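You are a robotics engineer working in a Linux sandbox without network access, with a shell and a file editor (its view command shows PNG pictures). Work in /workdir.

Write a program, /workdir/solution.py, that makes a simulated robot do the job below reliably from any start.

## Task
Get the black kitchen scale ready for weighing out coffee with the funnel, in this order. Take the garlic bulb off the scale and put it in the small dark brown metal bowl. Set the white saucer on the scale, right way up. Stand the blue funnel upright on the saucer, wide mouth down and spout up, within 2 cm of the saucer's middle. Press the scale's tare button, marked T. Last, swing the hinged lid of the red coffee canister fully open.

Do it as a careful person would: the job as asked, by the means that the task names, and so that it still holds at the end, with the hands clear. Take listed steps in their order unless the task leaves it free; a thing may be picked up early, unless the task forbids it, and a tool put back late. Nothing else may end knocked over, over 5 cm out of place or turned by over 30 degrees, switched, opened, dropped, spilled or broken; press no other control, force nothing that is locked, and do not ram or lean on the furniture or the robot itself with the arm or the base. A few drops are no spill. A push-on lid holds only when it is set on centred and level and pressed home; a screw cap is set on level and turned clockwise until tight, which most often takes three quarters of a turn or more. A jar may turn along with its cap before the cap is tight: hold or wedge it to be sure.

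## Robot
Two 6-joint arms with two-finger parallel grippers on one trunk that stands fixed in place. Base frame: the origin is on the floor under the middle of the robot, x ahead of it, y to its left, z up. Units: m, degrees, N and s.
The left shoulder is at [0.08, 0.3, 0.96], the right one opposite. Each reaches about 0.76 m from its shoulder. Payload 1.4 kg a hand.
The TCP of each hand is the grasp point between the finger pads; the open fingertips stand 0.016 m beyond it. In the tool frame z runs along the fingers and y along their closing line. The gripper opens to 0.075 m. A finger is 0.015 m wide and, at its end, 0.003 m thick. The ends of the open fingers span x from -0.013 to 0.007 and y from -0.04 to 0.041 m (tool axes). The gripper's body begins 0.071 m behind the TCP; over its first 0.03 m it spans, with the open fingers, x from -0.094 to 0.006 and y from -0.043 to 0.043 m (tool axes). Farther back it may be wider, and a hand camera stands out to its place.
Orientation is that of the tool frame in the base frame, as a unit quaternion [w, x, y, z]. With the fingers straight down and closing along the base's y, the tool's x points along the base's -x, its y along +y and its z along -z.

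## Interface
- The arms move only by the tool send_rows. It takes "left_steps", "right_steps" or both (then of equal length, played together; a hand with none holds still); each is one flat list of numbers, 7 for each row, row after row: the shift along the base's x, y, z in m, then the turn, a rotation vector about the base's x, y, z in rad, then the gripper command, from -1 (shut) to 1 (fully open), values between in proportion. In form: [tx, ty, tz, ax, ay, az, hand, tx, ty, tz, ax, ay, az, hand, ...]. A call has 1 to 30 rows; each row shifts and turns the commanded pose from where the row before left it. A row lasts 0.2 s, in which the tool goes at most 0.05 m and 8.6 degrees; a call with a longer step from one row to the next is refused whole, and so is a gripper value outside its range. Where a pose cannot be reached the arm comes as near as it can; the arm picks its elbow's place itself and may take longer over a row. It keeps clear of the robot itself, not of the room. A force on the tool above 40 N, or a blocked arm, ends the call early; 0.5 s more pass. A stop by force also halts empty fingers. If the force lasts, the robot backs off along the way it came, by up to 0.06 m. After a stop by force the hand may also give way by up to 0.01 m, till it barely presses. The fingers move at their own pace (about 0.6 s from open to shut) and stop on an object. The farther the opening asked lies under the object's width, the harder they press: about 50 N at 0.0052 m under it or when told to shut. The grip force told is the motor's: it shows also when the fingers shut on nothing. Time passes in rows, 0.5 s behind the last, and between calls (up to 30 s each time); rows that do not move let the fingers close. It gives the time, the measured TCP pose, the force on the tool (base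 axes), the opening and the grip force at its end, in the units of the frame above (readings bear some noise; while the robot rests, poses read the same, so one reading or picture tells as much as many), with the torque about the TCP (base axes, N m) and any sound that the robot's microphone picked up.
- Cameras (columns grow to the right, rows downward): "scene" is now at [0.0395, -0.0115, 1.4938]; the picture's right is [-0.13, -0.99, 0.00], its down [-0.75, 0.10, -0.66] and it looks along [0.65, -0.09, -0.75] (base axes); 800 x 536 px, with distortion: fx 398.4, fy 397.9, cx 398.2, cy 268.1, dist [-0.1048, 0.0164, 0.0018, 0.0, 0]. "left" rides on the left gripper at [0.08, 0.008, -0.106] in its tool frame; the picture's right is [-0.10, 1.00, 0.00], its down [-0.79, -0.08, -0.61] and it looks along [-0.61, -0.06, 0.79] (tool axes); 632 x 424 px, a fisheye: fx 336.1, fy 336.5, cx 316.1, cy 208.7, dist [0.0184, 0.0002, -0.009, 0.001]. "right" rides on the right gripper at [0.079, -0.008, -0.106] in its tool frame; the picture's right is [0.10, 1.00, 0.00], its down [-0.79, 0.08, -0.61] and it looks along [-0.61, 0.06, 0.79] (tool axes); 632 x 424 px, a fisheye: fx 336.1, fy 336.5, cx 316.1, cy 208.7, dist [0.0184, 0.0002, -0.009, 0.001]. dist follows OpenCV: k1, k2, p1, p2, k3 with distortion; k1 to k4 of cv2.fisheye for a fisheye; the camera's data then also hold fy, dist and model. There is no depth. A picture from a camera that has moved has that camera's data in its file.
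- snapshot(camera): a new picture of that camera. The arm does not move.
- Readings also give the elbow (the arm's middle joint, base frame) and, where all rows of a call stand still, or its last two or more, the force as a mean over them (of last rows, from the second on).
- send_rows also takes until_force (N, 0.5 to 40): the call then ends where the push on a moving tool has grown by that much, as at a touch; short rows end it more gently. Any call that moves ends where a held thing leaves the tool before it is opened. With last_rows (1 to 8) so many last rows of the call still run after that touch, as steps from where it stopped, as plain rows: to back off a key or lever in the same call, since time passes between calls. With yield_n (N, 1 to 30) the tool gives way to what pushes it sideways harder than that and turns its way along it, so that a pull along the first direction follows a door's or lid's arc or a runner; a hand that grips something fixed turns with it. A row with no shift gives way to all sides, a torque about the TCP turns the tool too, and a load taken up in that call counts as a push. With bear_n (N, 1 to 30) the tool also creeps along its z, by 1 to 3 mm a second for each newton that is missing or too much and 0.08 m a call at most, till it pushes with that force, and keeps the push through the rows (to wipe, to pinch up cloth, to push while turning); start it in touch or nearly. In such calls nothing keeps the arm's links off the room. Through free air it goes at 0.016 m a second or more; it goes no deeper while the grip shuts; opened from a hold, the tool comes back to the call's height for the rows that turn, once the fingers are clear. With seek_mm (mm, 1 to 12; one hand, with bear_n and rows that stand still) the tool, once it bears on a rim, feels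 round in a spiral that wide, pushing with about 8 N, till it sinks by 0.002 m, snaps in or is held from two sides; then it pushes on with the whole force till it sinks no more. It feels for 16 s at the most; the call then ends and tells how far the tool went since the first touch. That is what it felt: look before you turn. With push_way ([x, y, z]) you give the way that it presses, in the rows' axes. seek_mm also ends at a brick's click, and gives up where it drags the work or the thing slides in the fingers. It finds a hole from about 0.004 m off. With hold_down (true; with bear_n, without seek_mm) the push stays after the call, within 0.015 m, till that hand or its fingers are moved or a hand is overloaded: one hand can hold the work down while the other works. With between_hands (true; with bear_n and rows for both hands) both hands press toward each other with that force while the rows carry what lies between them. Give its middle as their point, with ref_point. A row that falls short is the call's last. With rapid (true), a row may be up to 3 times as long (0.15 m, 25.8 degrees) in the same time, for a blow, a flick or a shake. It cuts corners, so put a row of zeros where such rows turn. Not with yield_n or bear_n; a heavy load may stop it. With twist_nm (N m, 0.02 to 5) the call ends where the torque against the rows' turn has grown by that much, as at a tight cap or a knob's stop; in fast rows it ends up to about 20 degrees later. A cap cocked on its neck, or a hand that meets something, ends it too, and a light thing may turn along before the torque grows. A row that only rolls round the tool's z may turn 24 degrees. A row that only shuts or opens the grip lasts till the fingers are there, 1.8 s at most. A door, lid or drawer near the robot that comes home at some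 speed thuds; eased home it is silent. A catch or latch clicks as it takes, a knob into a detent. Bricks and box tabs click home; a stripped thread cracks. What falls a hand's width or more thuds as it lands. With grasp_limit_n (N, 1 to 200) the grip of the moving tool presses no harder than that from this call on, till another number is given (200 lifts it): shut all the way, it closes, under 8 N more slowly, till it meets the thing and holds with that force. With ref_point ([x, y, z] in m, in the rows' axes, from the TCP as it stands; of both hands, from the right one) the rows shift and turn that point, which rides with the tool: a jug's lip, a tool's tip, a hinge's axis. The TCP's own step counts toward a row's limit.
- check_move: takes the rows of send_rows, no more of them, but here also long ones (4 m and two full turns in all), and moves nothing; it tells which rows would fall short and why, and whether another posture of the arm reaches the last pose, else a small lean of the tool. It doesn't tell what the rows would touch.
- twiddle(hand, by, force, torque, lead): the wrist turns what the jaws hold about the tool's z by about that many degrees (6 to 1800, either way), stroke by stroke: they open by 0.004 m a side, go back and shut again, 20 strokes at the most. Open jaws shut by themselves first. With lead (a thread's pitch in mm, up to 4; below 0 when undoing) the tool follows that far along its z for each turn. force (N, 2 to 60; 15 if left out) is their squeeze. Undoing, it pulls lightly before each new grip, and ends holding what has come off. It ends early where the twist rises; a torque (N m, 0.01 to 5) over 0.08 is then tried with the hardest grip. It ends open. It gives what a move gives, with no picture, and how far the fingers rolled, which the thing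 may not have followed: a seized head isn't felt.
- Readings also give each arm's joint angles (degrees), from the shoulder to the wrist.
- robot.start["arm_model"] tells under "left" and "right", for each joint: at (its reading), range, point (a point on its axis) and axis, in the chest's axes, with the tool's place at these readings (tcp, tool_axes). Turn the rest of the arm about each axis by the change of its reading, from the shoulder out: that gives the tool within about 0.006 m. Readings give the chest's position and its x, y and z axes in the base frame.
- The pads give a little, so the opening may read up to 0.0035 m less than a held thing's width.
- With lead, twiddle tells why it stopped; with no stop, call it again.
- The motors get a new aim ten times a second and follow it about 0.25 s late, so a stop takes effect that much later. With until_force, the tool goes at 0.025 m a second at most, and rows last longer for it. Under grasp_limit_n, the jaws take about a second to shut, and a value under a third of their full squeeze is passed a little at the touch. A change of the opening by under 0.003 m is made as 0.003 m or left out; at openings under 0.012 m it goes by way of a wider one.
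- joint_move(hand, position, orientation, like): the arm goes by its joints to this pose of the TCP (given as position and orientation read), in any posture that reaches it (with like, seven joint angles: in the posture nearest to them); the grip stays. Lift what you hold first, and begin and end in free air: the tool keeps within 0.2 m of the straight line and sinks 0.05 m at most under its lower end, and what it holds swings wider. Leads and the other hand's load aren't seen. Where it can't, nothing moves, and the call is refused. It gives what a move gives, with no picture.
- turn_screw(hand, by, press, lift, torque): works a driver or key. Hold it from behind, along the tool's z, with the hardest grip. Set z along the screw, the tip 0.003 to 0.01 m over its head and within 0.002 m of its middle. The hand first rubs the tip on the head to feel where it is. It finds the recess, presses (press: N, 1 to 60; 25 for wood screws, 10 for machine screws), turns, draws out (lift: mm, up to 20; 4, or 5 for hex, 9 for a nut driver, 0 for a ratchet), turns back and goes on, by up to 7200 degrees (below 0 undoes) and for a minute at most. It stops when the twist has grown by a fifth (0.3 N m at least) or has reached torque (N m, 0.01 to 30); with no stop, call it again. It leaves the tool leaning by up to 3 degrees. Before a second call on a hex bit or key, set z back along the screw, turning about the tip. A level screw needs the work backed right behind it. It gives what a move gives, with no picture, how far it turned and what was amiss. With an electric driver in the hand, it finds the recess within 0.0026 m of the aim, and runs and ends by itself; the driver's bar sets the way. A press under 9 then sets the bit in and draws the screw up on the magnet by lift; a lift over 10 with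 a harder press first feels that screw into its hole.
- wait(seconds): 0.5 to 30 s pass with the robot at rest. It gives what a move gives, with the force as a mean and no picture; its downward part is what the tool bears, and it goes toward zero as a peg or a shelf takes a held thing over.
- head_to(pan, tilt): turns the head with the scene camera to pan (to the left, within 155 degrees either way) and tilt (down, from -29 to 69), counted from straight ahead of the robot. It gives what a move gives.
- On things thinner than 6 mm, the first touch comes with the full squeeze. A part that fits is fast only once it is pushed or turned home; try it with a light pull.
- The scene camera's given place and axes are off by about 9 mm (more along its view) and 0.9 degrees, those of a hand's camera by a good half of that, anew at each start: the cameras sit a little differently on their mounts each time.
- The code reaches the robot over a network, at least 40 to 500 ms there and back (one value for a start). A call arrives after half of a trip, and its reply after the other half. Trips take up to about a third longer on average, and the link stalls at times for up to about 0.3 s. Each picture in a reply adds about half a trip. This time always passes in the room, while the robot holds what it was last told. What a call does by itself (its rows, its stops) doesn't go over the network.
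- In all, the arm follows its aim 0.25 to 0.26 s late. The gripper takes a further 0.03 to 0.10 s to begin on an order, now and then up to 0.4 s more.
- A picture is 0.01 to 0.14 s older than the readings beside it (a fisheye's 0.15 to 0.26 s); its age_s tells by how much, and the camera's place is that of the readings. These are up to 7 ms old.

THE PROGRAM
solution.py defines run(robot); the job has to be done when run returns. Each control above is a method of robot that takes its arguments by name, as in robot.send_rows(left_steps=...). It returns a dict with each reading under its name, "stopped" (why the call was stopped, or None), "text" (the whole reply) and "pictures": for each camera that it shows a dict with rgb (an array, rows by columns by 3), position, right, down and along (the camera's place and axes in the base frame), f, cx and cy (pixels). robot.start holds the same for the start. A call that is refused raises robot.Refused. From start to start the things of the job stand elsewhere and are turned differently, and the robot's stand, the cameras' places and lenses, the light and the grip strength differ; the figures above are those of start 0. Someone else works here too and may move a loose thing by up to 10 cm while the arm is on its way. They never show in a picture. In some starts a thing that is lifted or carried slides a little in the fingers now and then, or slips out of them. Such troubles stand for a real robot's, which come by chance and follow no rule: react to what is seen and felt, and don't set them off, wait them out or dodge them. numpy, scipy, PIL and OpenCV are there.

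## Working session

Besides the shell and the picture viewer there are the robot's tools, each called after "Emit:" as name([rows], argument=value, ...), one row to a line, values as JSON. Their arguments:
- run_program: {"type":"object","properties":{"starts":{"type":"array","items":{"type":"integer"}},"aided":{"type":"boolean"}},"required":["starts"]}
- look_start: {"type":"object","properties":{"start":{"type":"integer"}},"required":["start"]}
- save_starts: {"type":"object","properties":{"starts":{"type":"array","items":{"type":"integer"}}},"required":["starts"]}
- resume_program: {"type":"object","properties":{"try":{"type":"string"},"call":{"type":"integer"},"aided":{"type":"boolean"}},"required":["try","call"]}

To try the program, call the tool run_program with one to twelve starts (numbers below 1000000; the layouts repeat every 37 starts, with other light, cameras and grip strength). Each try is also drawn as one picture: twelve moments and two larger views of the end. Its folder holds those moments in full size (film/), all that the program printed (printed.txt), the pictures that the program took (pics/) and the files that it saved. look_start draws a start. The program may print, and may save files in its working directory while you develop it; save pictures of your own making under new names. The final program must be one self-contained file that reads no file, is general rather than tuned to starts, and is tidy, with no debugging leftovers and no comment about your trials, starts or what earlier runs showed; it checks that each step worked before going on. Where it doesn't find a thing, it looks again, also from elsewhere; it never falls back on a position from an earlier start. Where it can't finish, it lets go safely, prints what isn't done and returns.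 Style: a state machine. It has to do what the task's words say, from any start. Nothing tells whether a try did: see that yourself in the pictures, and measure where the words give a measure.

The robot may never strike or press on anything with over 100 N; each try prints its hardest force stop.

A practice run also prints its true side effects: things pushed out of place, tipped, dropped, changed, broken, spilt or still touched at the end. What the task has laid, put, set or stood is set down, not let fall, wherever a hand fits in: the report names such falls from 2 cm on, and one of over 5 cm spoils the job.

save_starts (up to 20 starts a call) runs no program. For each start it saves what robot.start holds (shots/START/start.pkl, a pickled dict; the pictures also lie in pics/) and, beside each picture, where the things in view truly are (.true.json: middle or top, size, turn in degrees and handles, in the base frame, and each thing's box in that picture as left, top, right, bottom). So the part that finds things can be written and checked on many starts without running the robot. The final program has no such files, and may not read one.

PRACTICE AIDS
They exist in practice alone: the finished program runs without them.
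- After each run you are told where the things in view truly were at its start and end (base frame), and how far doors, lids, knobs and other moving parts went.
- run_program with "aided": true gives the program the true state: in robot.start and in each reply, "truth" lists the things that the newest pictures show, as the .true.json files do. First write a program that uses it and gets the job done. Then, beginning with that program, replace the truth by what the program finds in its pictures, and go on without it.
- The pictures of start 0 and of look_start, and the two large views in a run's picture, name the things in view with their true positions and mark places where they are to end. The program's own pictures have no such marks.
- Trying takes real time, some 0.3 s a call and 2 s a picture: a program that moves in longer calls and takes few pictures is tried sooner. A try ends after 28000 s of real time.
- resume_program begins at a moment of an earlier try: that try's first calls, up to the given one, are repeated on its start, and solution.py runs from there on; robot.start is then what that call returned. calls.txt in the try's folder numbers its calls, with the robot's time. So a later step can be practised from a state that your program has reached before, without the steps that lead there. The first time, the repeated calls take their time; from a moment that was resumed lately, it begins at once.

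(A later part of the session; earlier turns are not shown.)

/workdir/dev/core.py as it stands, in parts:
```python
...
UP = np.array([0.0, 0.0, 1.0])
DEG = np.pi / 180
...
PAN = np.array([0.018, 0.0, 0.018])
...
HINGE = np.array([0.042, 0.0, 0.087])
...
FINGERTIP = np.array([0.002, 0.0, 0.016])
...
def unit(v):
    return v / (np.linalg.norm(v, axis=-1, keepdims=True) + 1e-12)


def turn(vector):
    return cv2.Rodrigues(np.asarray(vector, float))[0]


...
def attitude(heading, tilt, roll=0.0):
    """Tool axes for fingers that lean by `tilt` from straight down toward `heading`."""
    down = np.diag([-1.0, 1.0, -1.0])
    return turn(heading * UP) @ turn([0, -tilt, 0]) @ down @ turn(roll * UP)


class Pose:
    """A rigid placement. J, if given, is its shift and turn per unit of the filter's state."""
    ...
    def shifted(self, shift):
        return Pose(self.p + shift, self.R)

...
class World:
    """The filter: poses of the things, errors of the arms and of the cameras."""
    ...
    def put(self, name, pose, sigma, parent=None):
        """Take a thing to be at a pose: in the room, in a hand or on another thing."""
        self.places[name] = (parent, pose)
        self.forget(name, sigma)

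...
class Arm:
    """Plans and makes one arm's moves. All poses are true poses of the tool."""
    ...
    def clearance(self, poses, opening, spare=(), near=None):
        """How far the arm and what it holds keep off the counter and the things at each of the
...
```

```bash
cd /workdir && cat dev/devjob.py dev/exp_all1.py dev/dbg.sh dev/mo.py dev/rp.py dev/build.sh; sed -i 's/N0/158/' solution.py
```

```text
import core, pickle, time, traceback, numpy as np
from core import *
from viz import overlay
np.set_printoptions(precision=1,suppress=True,linewidth=190)
N={'canister':'coffee canister','funnel':'funnel','scale':'kitchen scale','saucer':'saucer','bowl':'copper bowl','garlic':'garlic'}
def desc(p):
    z=p.R[:,2]; return '(%.0f %.0f %.0f)'%tuple(p.p*1000)+' h%.0f t%.0f r%.0f'%(np.arctan2(z[1],z[0])/DEG,np.arccos(-z[2])/DEG,np.arctan2(p.R[2,1],-p.R[2,0])/DEG)
class DevJob(Job):
    def __init__(s,robot):
        s.n=0; s.log=[('start',{},robot.start)]; s.truth={}; super().__init__(robot)
        w=s.world; ob=w.observe
        def observe(pic,names=None):
            v=ob(pic,names)
            if names is None: s.report(pic,v)
            return v
        w.observe=observe
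        for a in s.arms.values():
            def wrap(a=a,g=a.glide):
                def glide(*goals,**k):
                    try: g(*goals,**k)
                    finally:
                        e=a.tool.step_to(goals[-1]); r=w.readings
                        print(' #%d t%.0f %s ->'%(s.n,r['clock'],a.side[0]),desc(goals[-1]),'via%d'%(len(goals)-1) if len(goals)>1 else '','err',-e[:3]*1000,'%.1fdeg'%(np.linalg.norm(e[3:])/DEG),'lead',(a.lead()*1000).round(0),'F',np.array(r[a.side+'_ft_force']).round(0),'w%.1f'%(1000*w.opening(a.side)))
                a.glide=glide
            wrap()
    def call(s,control,**a):
        s.n+=1; r=super().call(control,**a); s.log.append((control,a,r))
        if r.get('truth'):
            t=r['truth']; t=t['things'] if isinstance(t,dict) else t
            s.truth={o['name']:o for o in t}
        if r['stopped']: print(' #%d STOPPED'%s.n,r['stopped'])
        if 'grasp_limit_n' in a: print(' #%d grip'%s.n,{k:r[k] for k in r if 'grip' in k})
        for k in r:
            if 'sound' in k and r[k]: print(' #%d sound'%s.n,r[k])
        return r
    def report(s,pic,v):
        w=s.world; out=''
        for n in w.places:
            p=w.pose(n); out+=' %s%s'%(n[:3],{True:'+',False:'X',None:'?'}[v.get(n)])
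            if n=='lid': out+='%.0f'%(turn_vector(w.pose('canister').R.T@p.R)[1]/DEG); continue
            t=s.truth.get(N[n])
            if t and v.get(n) is not None:
                d=(p.p-np.r_[t['centre'][:2],t['foot_top_z'][0]]-s.gauge())*1000; out+='(%.0f %.0f %.0f)'%tuple(d)
                if p.lean()>1.5*DEG or t['tilt']>1: out+='L%.0f/%.0f'%(p.lean()/DEG,t['tilt'])
        print(' #%d look %s'%(s.n,pic.camera),out,''.join('F' if x else 'x' for k,x in v.items() if 'finger' in k))
        overlay(w,pic,'o%03d.png'%s.n)
        s.snaps=getattr(s,'snaps',{}); s.snaps[s.n]=(w.x.copy(),w.P.copy(),dict(w.places),{k:x for k,x in w.readings.items() if k!='pictures'})
    def gauge(s):
        if 'kitchen scale' in s.truth: s.sc=s.truth['kitchen scale']['centre']
        if 'scale' not in s.world.places or not hasattr(s,'sc'): return 0
        return (s.world.pose('scale').p-s.sc)*[1,1,0]
    def save(s):
        pickle.dump((s.log,getattr(s,'snaps',{})),open('log.pkl','wb'))
def resumed(robot,run,n):
    import glob
    log,snaps=pickle.load(open(glob.glob('/workdir/runs/'+run+'*')[0]+'/log.pkl','rb'))
    now=robot.start
    class Rb:
        start=log[0][2]
        def __getattr__(s,k): return getattr(robot,k)
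    j=DevJob(Rb()); w=j.world
    x,P,pl,r=snaps[max(k for k in snaps if k<=n)]; w.x,w.P,w.places=x.copy(),P.copy(),dict(pl)
    for c,a,r in log[1:n+1]: w.readings={**w.readings,**r}
    j.n=n; j.log=log[:n+1]; j.snaps={k:v for k,v in snaps.items() if k<=n}
    for a in j.arms.values(): a.commanded=w.told_tool(a.side); a.opening=min(w.opening(a.side),.075)
    return j
def can(j):
    c=j.truth.get('coffee canister',{}); l=j.truth.get('coffee canister lid',{})
    return 'can',c.get('centre'),c.get('yaw'),c.get('tilt'),'lid',l.get('now')
import sys; sys.path.insert(0,'/workdir/dev')
from devjob import *
def tare(j):
    w=j.world; arm=j.arms['right']; arm.opening=0
    tip=np.array([0.0067,0,0.016])
    def at(R,h): return Pose(w.pose('scale')(TARE)+h*UP-R@tip,R)
    for R in j.attitudes(arm,w.pose('scale')(TARE),(25,30,35,40,45)):
        g=arm.clearance([at(R,.004),at(R,.03)],0)
        if g is not None and g.min()>0.003: break
    arm.travel(at(R,.03)); j.look('right'); arm.settle(at(R,.008)); j.look('right'); arm.settle(at(R,.002),pace=.004); j.look('right')
    for k in range(4):
        arm.send([np.r_[0,0,-.004,0,0,0]]*2+[np.zeros(6)]*2); print('press',j.n,(arm.tool.p-at(R,0).p)*1000,arm.lead()*1000,w.readings['right_ft_force'],w.readings['text'][-200:] if k==0 else '',[o['now'] for n,o in j.truth.items() if 'tare' in n])
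        j.look('right')
    arm.glide(at(R,.04),relax=True,pace=.01); j.look('right')
def lid(j):
    w=j.world; arm=j.arms['left']; arm.opening=0
    def at(R,phi,rho,off=0.005): return Pose(w.pose('canister')(HINGE+turn([0,phi*DEG,0])@[-rho,0,-off])-R@FINGERTIP,R)
    for R in j.attitudes(arm,w.pose('canister')(HINGE),(82,77,72),(90,-90)):
        g=arm.clearance([at(R,-5,.088),at(R,60,.07),at(R,105,.068)],0,['lid'])
        if g is not None and g.min()>0.002: break
    arm.travel(at(R,-5,.14)); j.look('left'); arm.settle(at(R,-5,.105)); j.look('left'); arm.settle(at(R,-5,.089)); j.look('left')
    for way in ([(5,.089),(15,.089)],[(25,.089),(35,.086),(45,.078)],[(55,.072),(65,.068),(75,.068)],[(85,.068),(92,.068)],[(100,.068)],[(105,.068)]):
        arm.glide(*[at(R,*p) for p in way],pace=.006)
        w.put('lid',Pose(HINGE,turn([0,way[-1][0]*DEG,0])),spread(0,[0,8,0]),'canister'); j.look('left'); print('  lid true',[o['now'] for n,o in j.truth.items() if 'canister lid' in n])
    arm.glide(arm.tool.shifted([-.06,0,0]),relax=True,pace=.01); j.look('left')
def run(robot):
    sys.stdout=open('debug.txt','w')
    j=DevJob(robot); w=j.world
    try:
        things=list(THINGS)
        for name in ('garlic','saucer','funnel'):
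            for k in range(2):
                try:
                    j.survey(things); print('==',name)
                    arm=j.pick(name); j.place(arm,name); break
                except Setback as e:
                    print('SETBACK',e)
                    if w.places.get(name,[0])[0]: raise
            if name=='garlic': things.remove(name); w.drop(name)
        j.survey(things); print('== tare'); tare(j); j.survey(things); print('== lid'); lid(j); j.survey(things)
    except Exception: traceback.print_exc(file=sys.stdout)
    j.save(); sys.stdout.flush()
# dbg.sh RUN FROM-PATTERN [N]
f=$(ls -d /workdir/runs/$1* | head -1)/debug.txt
sed -n "/$2/,\$p" $f | head -${3:-60} | cut -c1-${4:-170}
import sys
from PIL import Image, ImageDraw
# mo.py RUN COLS SCALE n1 n2 ...   (overlays; a name is taken as a file)
import glob
run=glob.glob('/workdir/runs/'+sys.argv[1]+'*')[0]; cols=int(sys.argv[2]); sc=float(sys.argv[3]); ims=[]
for n in sys.argv[4:]:
    n,*crop=n.split(':')
    im=Image.open(f'{run}/o{int(n):03d}.png' if n.isdigit() else f'{run}/{n}').convert('RGB')
    if im.size==(632,424): im=im.rotate(180)
    if crop: im=im.crop(tuple(int(x) for x in crop[0].split(',')))
    elif im.size==(1600,1072): im=im.crop((168,150,1432,998))
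    im=im.resize((int(im.width*sc),int(im.height*sc)),Image.LANCZOS); ImageDraw.Draw(im).text((3,3),n,fill=(255,255,0)); ims.append(im)
w=max(i.width for i in ims);h=max(i.height for i in ims)
M=Image.new('RGB',(w*cols,h*((len(ims)+cols-1)//cols)))
for k,i in enumerate(ims): M.paste(i,((k%cols)*w,(k//cols)*h))
M.save('/workdir/pics/m.png')
import pickle,glob,sys,copy
from core import *
from viz import *
np.set_printoptions(precision=2,suppress=True,linewidth=170)
class Run:
    def __init__(s,run):
        s.dir=glob.glob('/workdir/runs/'+run+'*')[0]; s.log,s.snaps=pickle.load(open(s.dir+'/log.pkl','rb'))
    def pic(s,n):
        c,a,r=s.log[n]; return Picture(a['camera'],r['pictures'][a['camera']])
    def at(s,n):
        w=World(s.log[0][2]); x,P,pl,r=s.snaps[n]; w.x,w.P,w.places,w.readings=x.copy(),P.copy(),dict(pl),r
        w.pictured_at={k:w.angles(k) for k in SIDES}
        return w,s.pic(n)
def detail(w,pic,name):
    for t in w.traces(pic,{name})[name]:
        off,found=pic.find_edges(t.part.cue,t.pixels,t.normals,5)
        print(' ',t.part.cue,len(off),'sig',t.sigma.mean().round(2),' '.join('%.1f'%o if f else '-' for o,f in zip(off[::2],found[::2])))
cat /workdir/src/p[0-9]_*.py > /workdir/dev/core.py
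```

Emit:
resume_program(try="011_start1", call=158, aided=true)

```text
start 1: the program ran to its end; ended at 435 s after 115 calls; force stops 0; side effects: none; picture: runs/021_start1/film.png
truly, at the start (base frame, m): garlic middle [0.638, -0.026, 0.936], turned 109.0 degrees; copper bowl middle [0.505, -0.315, 0.93], turned -76.0 degrees; saucer middle [0.48, 0.245, 0.911], turned -112.0 degrees; kitchen scale pan top [0.598, 0.0, 0.918], turned -90.0 degrees; funnel middle [0.674, -0.181, 0.962], turned -90.0 degrees; kitchen scale tare button middle [0.494, -0.055, 0.919], slid to -0.0 (shut 0.0, open 0.002); coffee canister lid middle [0.658, 0.2, 0.989], turned to -0.0 degrees (shut 0.0, open 105.0); silicone pot grip middle [0.35, -0.542, 1.051], turned -90.0 degrees; front right gas knob middle [0.56, 0.55, 0.919], turned to 0.0 degrees (shut 0.0, open 180.0); coffee canister middle [0.66, 0.2, 0.942], turned -90.0 degrees; silicone pot grip middle [0.35, -0.626, 1.051], turned -90.0 degrees; matches box middle [0.68, -0.34, 0.915], turned -90.0 degrees; utensil unit top drawer middle [0.644, -0.215, 0.719], slid to 0.0 (shut 0.0, open 0.43); back right gas knob middle [0.56, 0.613, 0.919], turned to 0.0 degrees (shut 0.0, open 180.0); kitchen scale middle [0.58, 0.0, 0.909], turned -90.0 degrees; oven function knob middle [0.391, -0.577, 1.18], turned to 0.0 degrees (shut 0.0, open 120.0)
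truly, at the end (base frame, m): garlic middle [0.5, -0.306, 0.924], turned 96.0 degrees; copper bowl middle [0.504, -0.313, 0.93], turned -76.0 degrees; saucer middle [0.598, -0.003, 0.929], turned -132.0 degrees; kitchen scale pan top [0.598, 0.0, 0.918], turned -90.0 degrees; funnel middle [0.6, -0.012, 1.001], turned -74.0 degrees; kitchen scale tare button middle [0.494, -0.055, 0.919], slid to -0.0 (shut 0.0, open 0.002); coffee canister lid middle [0.688, 0.199, 0.989], turned to -0.0 degrees (shut 0.0, open 105.0); coffee canister middle [0.69, 0.199, 0.942], turned -95.0 degrees; kitchen scale middle [0.58, 0.0, 0.909], turned -90.0 degrees; spatula middle [0.842, 0.246, 1.027], turned -141.0 degrees; silicone pot grip middle [0.35, -0.542, 1.051], turned -90.0 degrees; spatula middle [0.833, 0.186, 1.039], turned -126.0 degrees; utensil caddy middle [0.876, 0.217, 0.97], turned -90.0 degrees; serving spoon middle [0.889, 0.261, 1.035], turned -156.0 degrees; kettle whistle middle [0.811, 0.416, 1.069], turned to -0.0 degrees (shut 0.0, open 70.0); serving spoon middle [0.886, 0.18, 1.023], turned -147.0 degrees
truly, parts that move: kitchen scale tare button slides from 0 (shut) to 2 (open) mm: -0 at the start, -0 to 2 on the way, -0 at the end; coffee canister lid turns from 0 (shut) to 105 (open) degrees: -0 at the start, -0 to -0 on the way, -0 at the end; front right gas knob turns from 0 (shut) to 180 (open) degrees: 0 at the start, 0 to 0 on the way, 0 at the end; utensil unit top drawer slides from 0 (shut) to 430 (open) mm: 0 at the start, 0 to 0 on the way, 0 at the end; back right gas knob turns from 0 (shut) to 180 (open) degrees: 0 at the start, 0 to 0 on the way, 0 at the end; oven function knob turns from 0 (shut) to 120 (open) degrees: 0 at the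 start, 0 to 0 on the way, 0 at the end; back middle gas knob turns from 0 (shut) to 180 (open) degrees: 0 at the start, 0 to 0 on the way, 0 at the end; kettle whistle turns from 0 (shut) to 70 (open) degrees: -0 at the start, -0 to -0 on the way, -0 at the end
```

```bash
cd /workdir && grep -E "IN|GRIP|PULL|LOST|STOP|Trace|Error" runs/021_start1/debug.txt | cut -c1-220; ls runs/021_start1 | head -50
```

```text
IN -21 rel -22 a,l [  0.6  -0.1 -51.9] pushed [ 6. -1.  1.] w 75.1  #181 grip {'left_grip_width': 0.0742, 'left_gripper_force': 22.8, 'right_grip_width': 0.0, 'right_gripper_force': 45.0}
GRIP [1. 0. 0.] rel -21 0.0742 22.1
PULL can [0.635, 0.198, 0.943] -90.0 0 lid -0.0 0.0742 [-5.5 -2.3 -3.8]
IN 0 rel -0 a,l [  7.8  -0.4 -49.7] pushed [12.  0.  0.] w 75.1  #210 STOPPED stopped in row 1 (left hand): the held thing left the tool; the commanded pose is now the measured one
LOST can [0.674, 0.2, 0.943] -84.0 0 lid 0.0
IN 21 rel 21 a,l [ -1.1   0.3 -47.8] pushed [2. 0. 1.] w 75.1  #236 grip {'left_grip_width': 0.0742, 'left_gripper_force': 22.5, 'right_grip_width': 0.0, 'right_gripper_force': 44.8}
GRIP [1. 0. 0.] rel 21 0.0742 23.2
PULL can [0.646, 0.204, 0.943] -83.0 1 lid -0.0 0.0742 [-6.7  0.  -5.2]
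IN -10 rel -5 a,l [  9.   -1.2 -50.5] pushed [16. -4.  0.] w 75.1  #266 STOPPED stopped in row 1 (left hand): the held thing left the tool; the commanded pose is now the measured one
LOST can [0.69, 0.199, 0.943] -95.0 0 lid -0.0
calls.txt
debug.txt
film
film.png
log.pkl
o161.png
o164.png
o167.png
o173.png
o188.png
o189.png
o192.png
o198.png
o202.png
o216.png
o217.png
o220.png
o224.png
o228.png
o243.png
o244.png
o247.png
o253.png
o259.png
o272.png
o273.png
pics
printed.txt
solution.py
```

```bash
cd /workdir && cat dev/t17.py; cat dev/t10.py; cat dev/viz.py; cat dev/tune.py | head -30
```

```text
import pickle,core
from core import *
np.set_printoptions(precision=0,suppress=True,linewidth=170)
st=pickle.load(open('../shots/1/start.pkl','rb'))
w=World(st); L=Arm('left',w,None); Rr=Arm('right',w,None)
def hold(h,t,z,a=0.0135):
    R=attitude(h*DEG,t*DEG); ah=np.array([np.cos(h*DEG),np.sin(h*DEG),0])
    return Pose(-a*ah+z*UP-R@[-0.0046,0,0.016],R)
for can in [(0.56,0.2),(0.66,0.2),(0.66,0.15),(0.66,0.3),(0.71,0.2),(0.71,0.25),(0.55,0.25)]:
    w.put('canister',Pose([*can,.9]),np.zeros(6)); w.put('lid',Pose(HINGE),np.zeros(6),'canister')
    print(can)
    for t,z in((50,.03),(55,.035),(60,.042),(65,.05),(70,.058),(75,.066)):
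        out=[]
        for h in (-55,-60,-65,-70,-75,-80,-90):
            p=w.pose('canister')@hold(h,t,z)
            x,y=(p.p-p.R[:,2]*.186-L.chain.points[0])[:2]
            near=np.array([-np.arctan2(y,x),0.6,1.2,0.3,np.pi/2+.6,0])
            _,q,m=w.command_for('left',p,near)
            g=L.clearance([p],.075,['canister'],q)
            out.append('%s%4.0f/%3.0f/%3.0f'%(' ' if m<.001 else '!',q[2]/DEG,q[4]/DEG,g[0]*1000 if g is not None else np.nan))
        print('  t',t,*out)
print(L.chain.points*1000,L.chain.tool.p*1000,L.chain.limits/DEG)
import json,numpy as np
N={'canister':'coffee canister','funnel':'funnel','scale':'kitchen scale','saucer':'saucer','bowl':'copper bowl','garlic':'garlic'}
L=np.array([.06,.3]);R=np.array([.06,-.3])
for s in range(37):
    T={o['name']:o for o in json.load(open(f'../shots/{s}/pics/000_scene.true.json'))['things']}
    P={n:np.array(T[N[n]]['centre'][:2]) if N[n] in T else np.full(2,np.nan) for n in N}
    d=lambda p,a:np.hypot(*(p-a))
    pan=P['scale']+[.018,0]
    print(s,'sc',P['scale'],'gar',(P['garlic']-P['scale']).round(3),'R%.3f L%.3f'%(d(P['garlic'],R),d(P['garlic'],L)),'bowl R%.3f'%d(P['bowl'],R),'fun R%.3f'%d(P['funnel'],R),'pan R%.3f L%.3f'%(d(pan,R),d(pan,L)),'hinge L%.3f'%d(P['canister']+[.042,0],L),'sau',(P['saucer']-P['scale']).round(2),'L%.3f'%d(P['saucer'],L))
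import numpy as np, cv2
from PIL import Image
def overlay(world, pic, out=None, names=None, scale=2, crop=None):
    img=np.clip(pic.rgb,0,255).astype(np.uint8)
    img=cv2.resize(img,None,fx=scale,fy=scale,interpolation=cv2.INTER_CUBIC)
    names=set(world.places)|({f"{pic.camera} finger {s}" for s in (1,-1)}) if names is None else names
    for n,tr in world.traces(pic,names).items():
        for t in tr:
            off,found=pic.find_edges(t.part.cue,t.pixels,t.normals,max(2.5,2.5*t.sigma.mean()))
            ok=found&(abs(off)<np.maximum(1.5,2.2*t.sigma))
            for p,o in zip(t.pixels,ok):
                cv2.circle(img,tuple(np.rint((p+0.5)*scale-0.5).astype(int)),1,(0,255,0) if o else (255,0,255),-1)
    if crop is not None: img=img[crop[1]*scale:crop[3]*scale,crop[0]*scale:crop[2]*scale]
    if pic.camera!='scene': img=img[::-1,::-1]
    if out: Image.fromarray(np.ascontiguousarray(img)).save(out)
    return img
def wire(world,pic,img,solids,pose,scale,color=(255,255,0)):
    cam=world.camera(pic)
    for s in solids:
        loc=cam.local(pose(s.points))
        if (loc[:,2]<0.02).any(): continue
        px=(pic.pixels(loc)+.5)*scale-.5
        h=cv2.convexHull(px.astype(np.int32))
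        cv2.polylines(img,[h],True,color,1)
import pickle,json,sys,copy
import core
from core import *
np.set_printoptions(precision=2,suppress=True,linewidth=170)
N={'canister':'coffee canister','funnel':'funnel','scale':'kitchen scale','saucer':'saucer','bowl':'copper bowl','garlic':'garlic'}
def replay005(s):
    log=pickle.load(open(f'../runs/005_start{s}/log.pkl','rb'))
    w=World(log[0][1]); pic=Picture('scene',log[0][1]['pictures']['scene'])
    for n in N: assert w.search(pic,n,0.918 if n=='garlic' else .9,spread([.02,.02,.001],[.3,.3,3 if n in('scale','canister') else 0])),n
    w.put('lid',Pose(HINGE),np.zeros(6),'canister')
    out=[]
    for i,(tag,r) in enumerate(log):
        if tag.startswith('snap'):
            w.readings=r
            for c,d in r['pictures'].items():
                pic=Picture(c,d); v=w.observe(pic); w2=copy.copy(w); w2.x=w.x.copy(); w2.P=w.P.copy(); w2.places=dict(w.places); out.append((w2,pic,v))
    return out
def offsets(data,name,parts,modes,reach=4):
    """least squares of edge offsets on displacement modes(local points)->(n,k,3)"""
    A,b=[],[]; old=SHAPES[name]; SHAPES[name]=parts
    for w,pic,v in data:
        pose,cam=w.pose(name),w.camera(pic)
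        for t in w.traces(pic,{name})[name]:
            if t.part is not parts[0]: continue
            off,found=pic.find_edges(t.part.cue,t.pixels,t.normals,reach)
            M=modes(t.local)
            a=np.stack([np.sum((pic.pixels(cam.local(pose(t.local+1e-3*M[:,k])))-t.pixels)*t.normals,1) for k in range(M.shape[1])],1)
            A.append(a[found]); b.append(off[found]); 
    SHAPES[name]=old
    A=np.vstack(A); b=np.concatenate(b); wt=np.ones(len(b))
```

```bash
cd /workdir/dev && sh build.sh && cat > t18.py <<'EOF'
import pickle,json,core,time
from core import *
np.set_printoptions(precision=0,suppress=True,linewidth=170)
st=pickle.load(open('../shots/1/start.pkl','rb'))
w=World(st); L=Arm('left',w,None); Rr=Arm('right',w,None)
def hold(h,t,z,a=0.003):
    R=attitude(h*DEG,t*DEG); ah=np.array([np.cos(h*DEG),np.sin(h*DEG),0])
    return Pose(-a*ah+z*UP-R@[-0.0046,0,0.016],R)
def tab(t,r,h=0,phi=0):
    R=attitude(h*DEG,t*DEG,r*DEG)
    return Pose(HINGE+turn([0,phi*DEG,0])@[-0.087,0,0.001]-R@FINGERTIP,R)
def g(arm,p,op,spare=('canister','lid')):
    c=arm.clearance([p,p.shifted(-.06*unit(p.R[:,2]*[1,1,0]))],op,spare)
    return '  x' if c is None else '%3.0f'%(c.min()*1000)
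seen=set()
for s in range(37):
    T={o['name']:o for o in json.load(open(f'../shots/{s}/pics/000_scene.true.json'))['things']}
    sc=np.r_[T['kitchen scale']['centre'][:2],.9]
    key=tuple((sc[:2]/.03).round())
    if key in seen: continue
    seen.add(key)
    z=np.zeros(6)
    w.put('scale',Pose(sc),z); w.put('saucer',Pose(sc+PAN),z); w.put('funnel',Pose(sc+PAN+.017*UP),z); w.put('bowl',Pose(np.r_[T['copper bowl']['centre'][:2],.9]),z)
    home=Pose(sc+[.08,.2,0]); out='%2d %s home'%(s,sc[:2]*1000)
    out+=g(L,home@hold(22.5,62,.046),.075)+g(L,home@hold(-22.5,62,.046),.075)
    for dx,dy,yaw in ((-.08,.16,-50),(-.11,.15,-50),(-.11,.17,-60),(-.11,.17,-40)):
        m=Pose(sc+[dx,dy,0],turn(yaw*DEG*UP))
        out+=' | L'+g(L,m@hold(22.5,62,.046),.075)+' R'+g(Rr,m@hold(112.5,62,.046),.075)+' T'+''.join(g(L,m@tab(t,r,10),.03) for t,r in((85,90),(85,-90),(72,90)))
    print(out)
EOF
python3 t18.py
```

```text
 0 [630.  50.] home 12 12 | L 12 R 11 T 53  x 70 | L 12 R 11 T 53  x 70 | L 12 R 11 T  x  x  x | L 12 R 11 T  x 53 70
 1 [580.   0.] home 12 12 | L 12 R 11 T  x  x 70 | L 12 R 11 T  x  x 70 | L 12 R 11 T  x  x  x | L 12 R 11 T  x  x  x
 3 [580. -50.] home 12 12 | L 12 R 11 T  x 53 70 | L 12 R 11 T  x 53 70 | L 12 R 11 T  x  x 70 | L 12 R 11 T  x  x 70
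 4 [580.  50.] home 12 12 | L 12 R 11 T  x  x 70 | L 12 R 11 T  x  x 70 | L 12 R 11 T  x  x  x | L 12 R 11 T  x  x 70
 7 [480.   0.] home 12 12 | L 12 R 11 T  x  x  x | L 12 R 11 T  x  x  x | L 12 R 11 T  x  x  x | L 12 R 11 T  x  x  x
12 [630.   0.] home 12 12 | L 12 R 11 T 53  x 70 | L 12 R 11 T 53 53 70 | L 12 R 11 T  x  x  x | L 12 R 11 T  x 53 70
15 [530. -50.] home 12 12 | L 12 R 11 T  x  x 70 | L 12 R 11 T  x  x  x | L 12 R 11 T  x  x 70 | L 12 R 11 T  x  x  x
16 [530.   0.] home 12 12 | L 12 R 11 T  x  x 70 | L 12 R 11 T  x  x  x | L 12 R 11 T  x  x  x | L 12 R 11 T  x  x  x
22 [580. 100.] home 12 12 | L 12 R 11 T  x  x  x | L 12 R 11 T  x  x  x | L 12 R 11 T  x  x  x | L 12 R 11 T  x  x 70
```

```bash
cd /workdir && grep -n "press\|funnel\|== " runs/011_start1/debug.txt | cut -c1-260 | head -20; sed -n '/== funnel/,/== tare/p' runs/011_start1/debug.txt | cut -c1-170 | tail -14; python3 - <<'EOF'
import pickle,sys
sys.path.insert(0,'dev')
log,snaps=pickle.load(open('runs/011_start1/log.pkl','rb'))
for i,(c,a,r) in enumerate(log):
    if 'heard' in r and (r['heard'] or i<3): print(i,c,repr(r['heard']))
print([k for k in log[2][2]])
t=log[158][2].get('truth') or log[157][2].get('truth')
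t=t['things'] if isinstance(t,dict) else t
for o in t:
    if o['name'] in('funnel','saucer','garlic'): print(o)
EOF
```

```text
4:== garlic
35:== saucer
64:== funnel
98:== tare
106:press 140 [-0.3  0.1 -1.7] [-0.9 -0.2 -4.2] [4.4, 2.2, 5.9] llow a turn about the tool's z of: [120.0, -120.0]
112:press 143 [-0.7 -0.1 -2. ] [ -0.7  -0.1 -11.7] [4.2, 3.2, 8.6]  [0.002]
114:press 146 [-0.7 -0.4 -2. ] [ -0.4  -0.  -19.3] [2.8, 2.0, 11.1]  [0.002]
116:press 149 [-0.7 -0.8 -2.2] [ -0.3  -0.  -26.8] [1.5, 0.3, 12.8]  [0.002]
122:== lid
 #112 t193 r -> (598 -12 1045) h28 t56 r-0  err [ 0.9  0.8 -5.3] 0.3deg lead [-2. -1. 21.] F [ 2.  0. -1.] w16.6
 #114 look right  can+(3 -0 -0) lid+0 fun+(-2 9 1) sca? sau? bow? 
 #115 t196 r -> (598 -12 1034) h28 t56 r-0  err [-2.  -0.7  4.6] 0.4deg lead [ 0. -0. 16.] F [6. 4. 1.] w16.6
 #116 t198 r -> (598 -12 1034) h28 t56 r-0  err [-0.3 -0.5  4.4] 0.7deg lead [ 0.  0. 12.] F [2. 1. 2.] w16.6
 #117 t199 r -> (598 -12 1034) h28 t56 r-0  err [-1.2 -0.2  4.6] 0.5deg lead [2. 1. 7.] F [6. 2. 3.] w16.6
 #118 t200 r -> (598 -12 1034) h28 t56 r-0  err [-0.7 -0.6  4.1] 0.4deg lead [2. 1. 3.] F [-2.  0.  1.] w16.6
 #120 look right  can+(3 -0 -0) lid+0 fun+(-1 10 0) sca? sau? bow? 
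 #121 grip {'left_grip_width': 0.0751, 'left_gripper_force': 0.0, 'right_grip_width': 0.0284, 'right_gripper_force': 0.0}
 #122 t206 r -> (598 -11 1032) h28 t56 r-0  err [-0.4 -0.3 -6.1] 0.3deg lead [0. 0. 6.] F [2. 2. 2.] w50.6
 #123 t208 r -> (554 -35 1066) h28 t56 r-0  err [  2.4   1.3 -11.6] 0.3deg lead [-2. -1. 12.] F [7. 3. 2.] w50.6
 #125 look right  can+(2 -0 -0) lid+0 fun+(-0 7 3)L3/2 sca? sau+(1 -0 -1) bow? 
 #126 t215 r -> (230 -300 1050) h0 t22 r0 via1 err [ 2.7  1.5 -4. ] 0.7deg lead [-3. -2.  4.] F [1. 1. 2.] w75.1
 #129 look scene  can+ lid+0 fun+(-1 7 3)L2/2 sca+ sau+(1 -0 -1) bow+(-3 -1 -0) 
== tare
140 send_rows 'click'
['stopped', 'text', 'clock', 'left_position', 'left_orientation', 'left_ft_force', 'left_torque', 'left_grip_width', 'left_gripper_force', 'left_joint angles', 'left_elbow', 'right_position', 'right_orientation', 'right_ft_force', 'right_torque', 'right_grip_width', 'right_gripper_force', 'right_joint angles', 'right_elbow', "right joints allow a turn about the tool's z of", 'chest position', 'chest axes', 'head pan, tilt', 'truth', 'pictures']
{'name': 'garlic', 'centre': [0.5, -0.306, 0.924], 'size': [0.048, 0.048, 0.036], 'yaw': 96.0, 'tilt': 15, 'foot_top_z': [0.899, 0.95]}
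{'name': 'saucer', 'centre': [0.598, -0.003, 0.929], 'size': [0.14, 0.14, 0.023], 'yaw': -132.0, 'tilt': 0, 'foot_top_z': [0.918, 0.941]}
{'name': 'funnel', 'centre': [0.6, -0.012, 1.001], 'size': [0.135, 0.115, 0.125], 'yaw': -74.0, 'tilt': 2, 'foot_top_z': [0.935, 1.067]}
```

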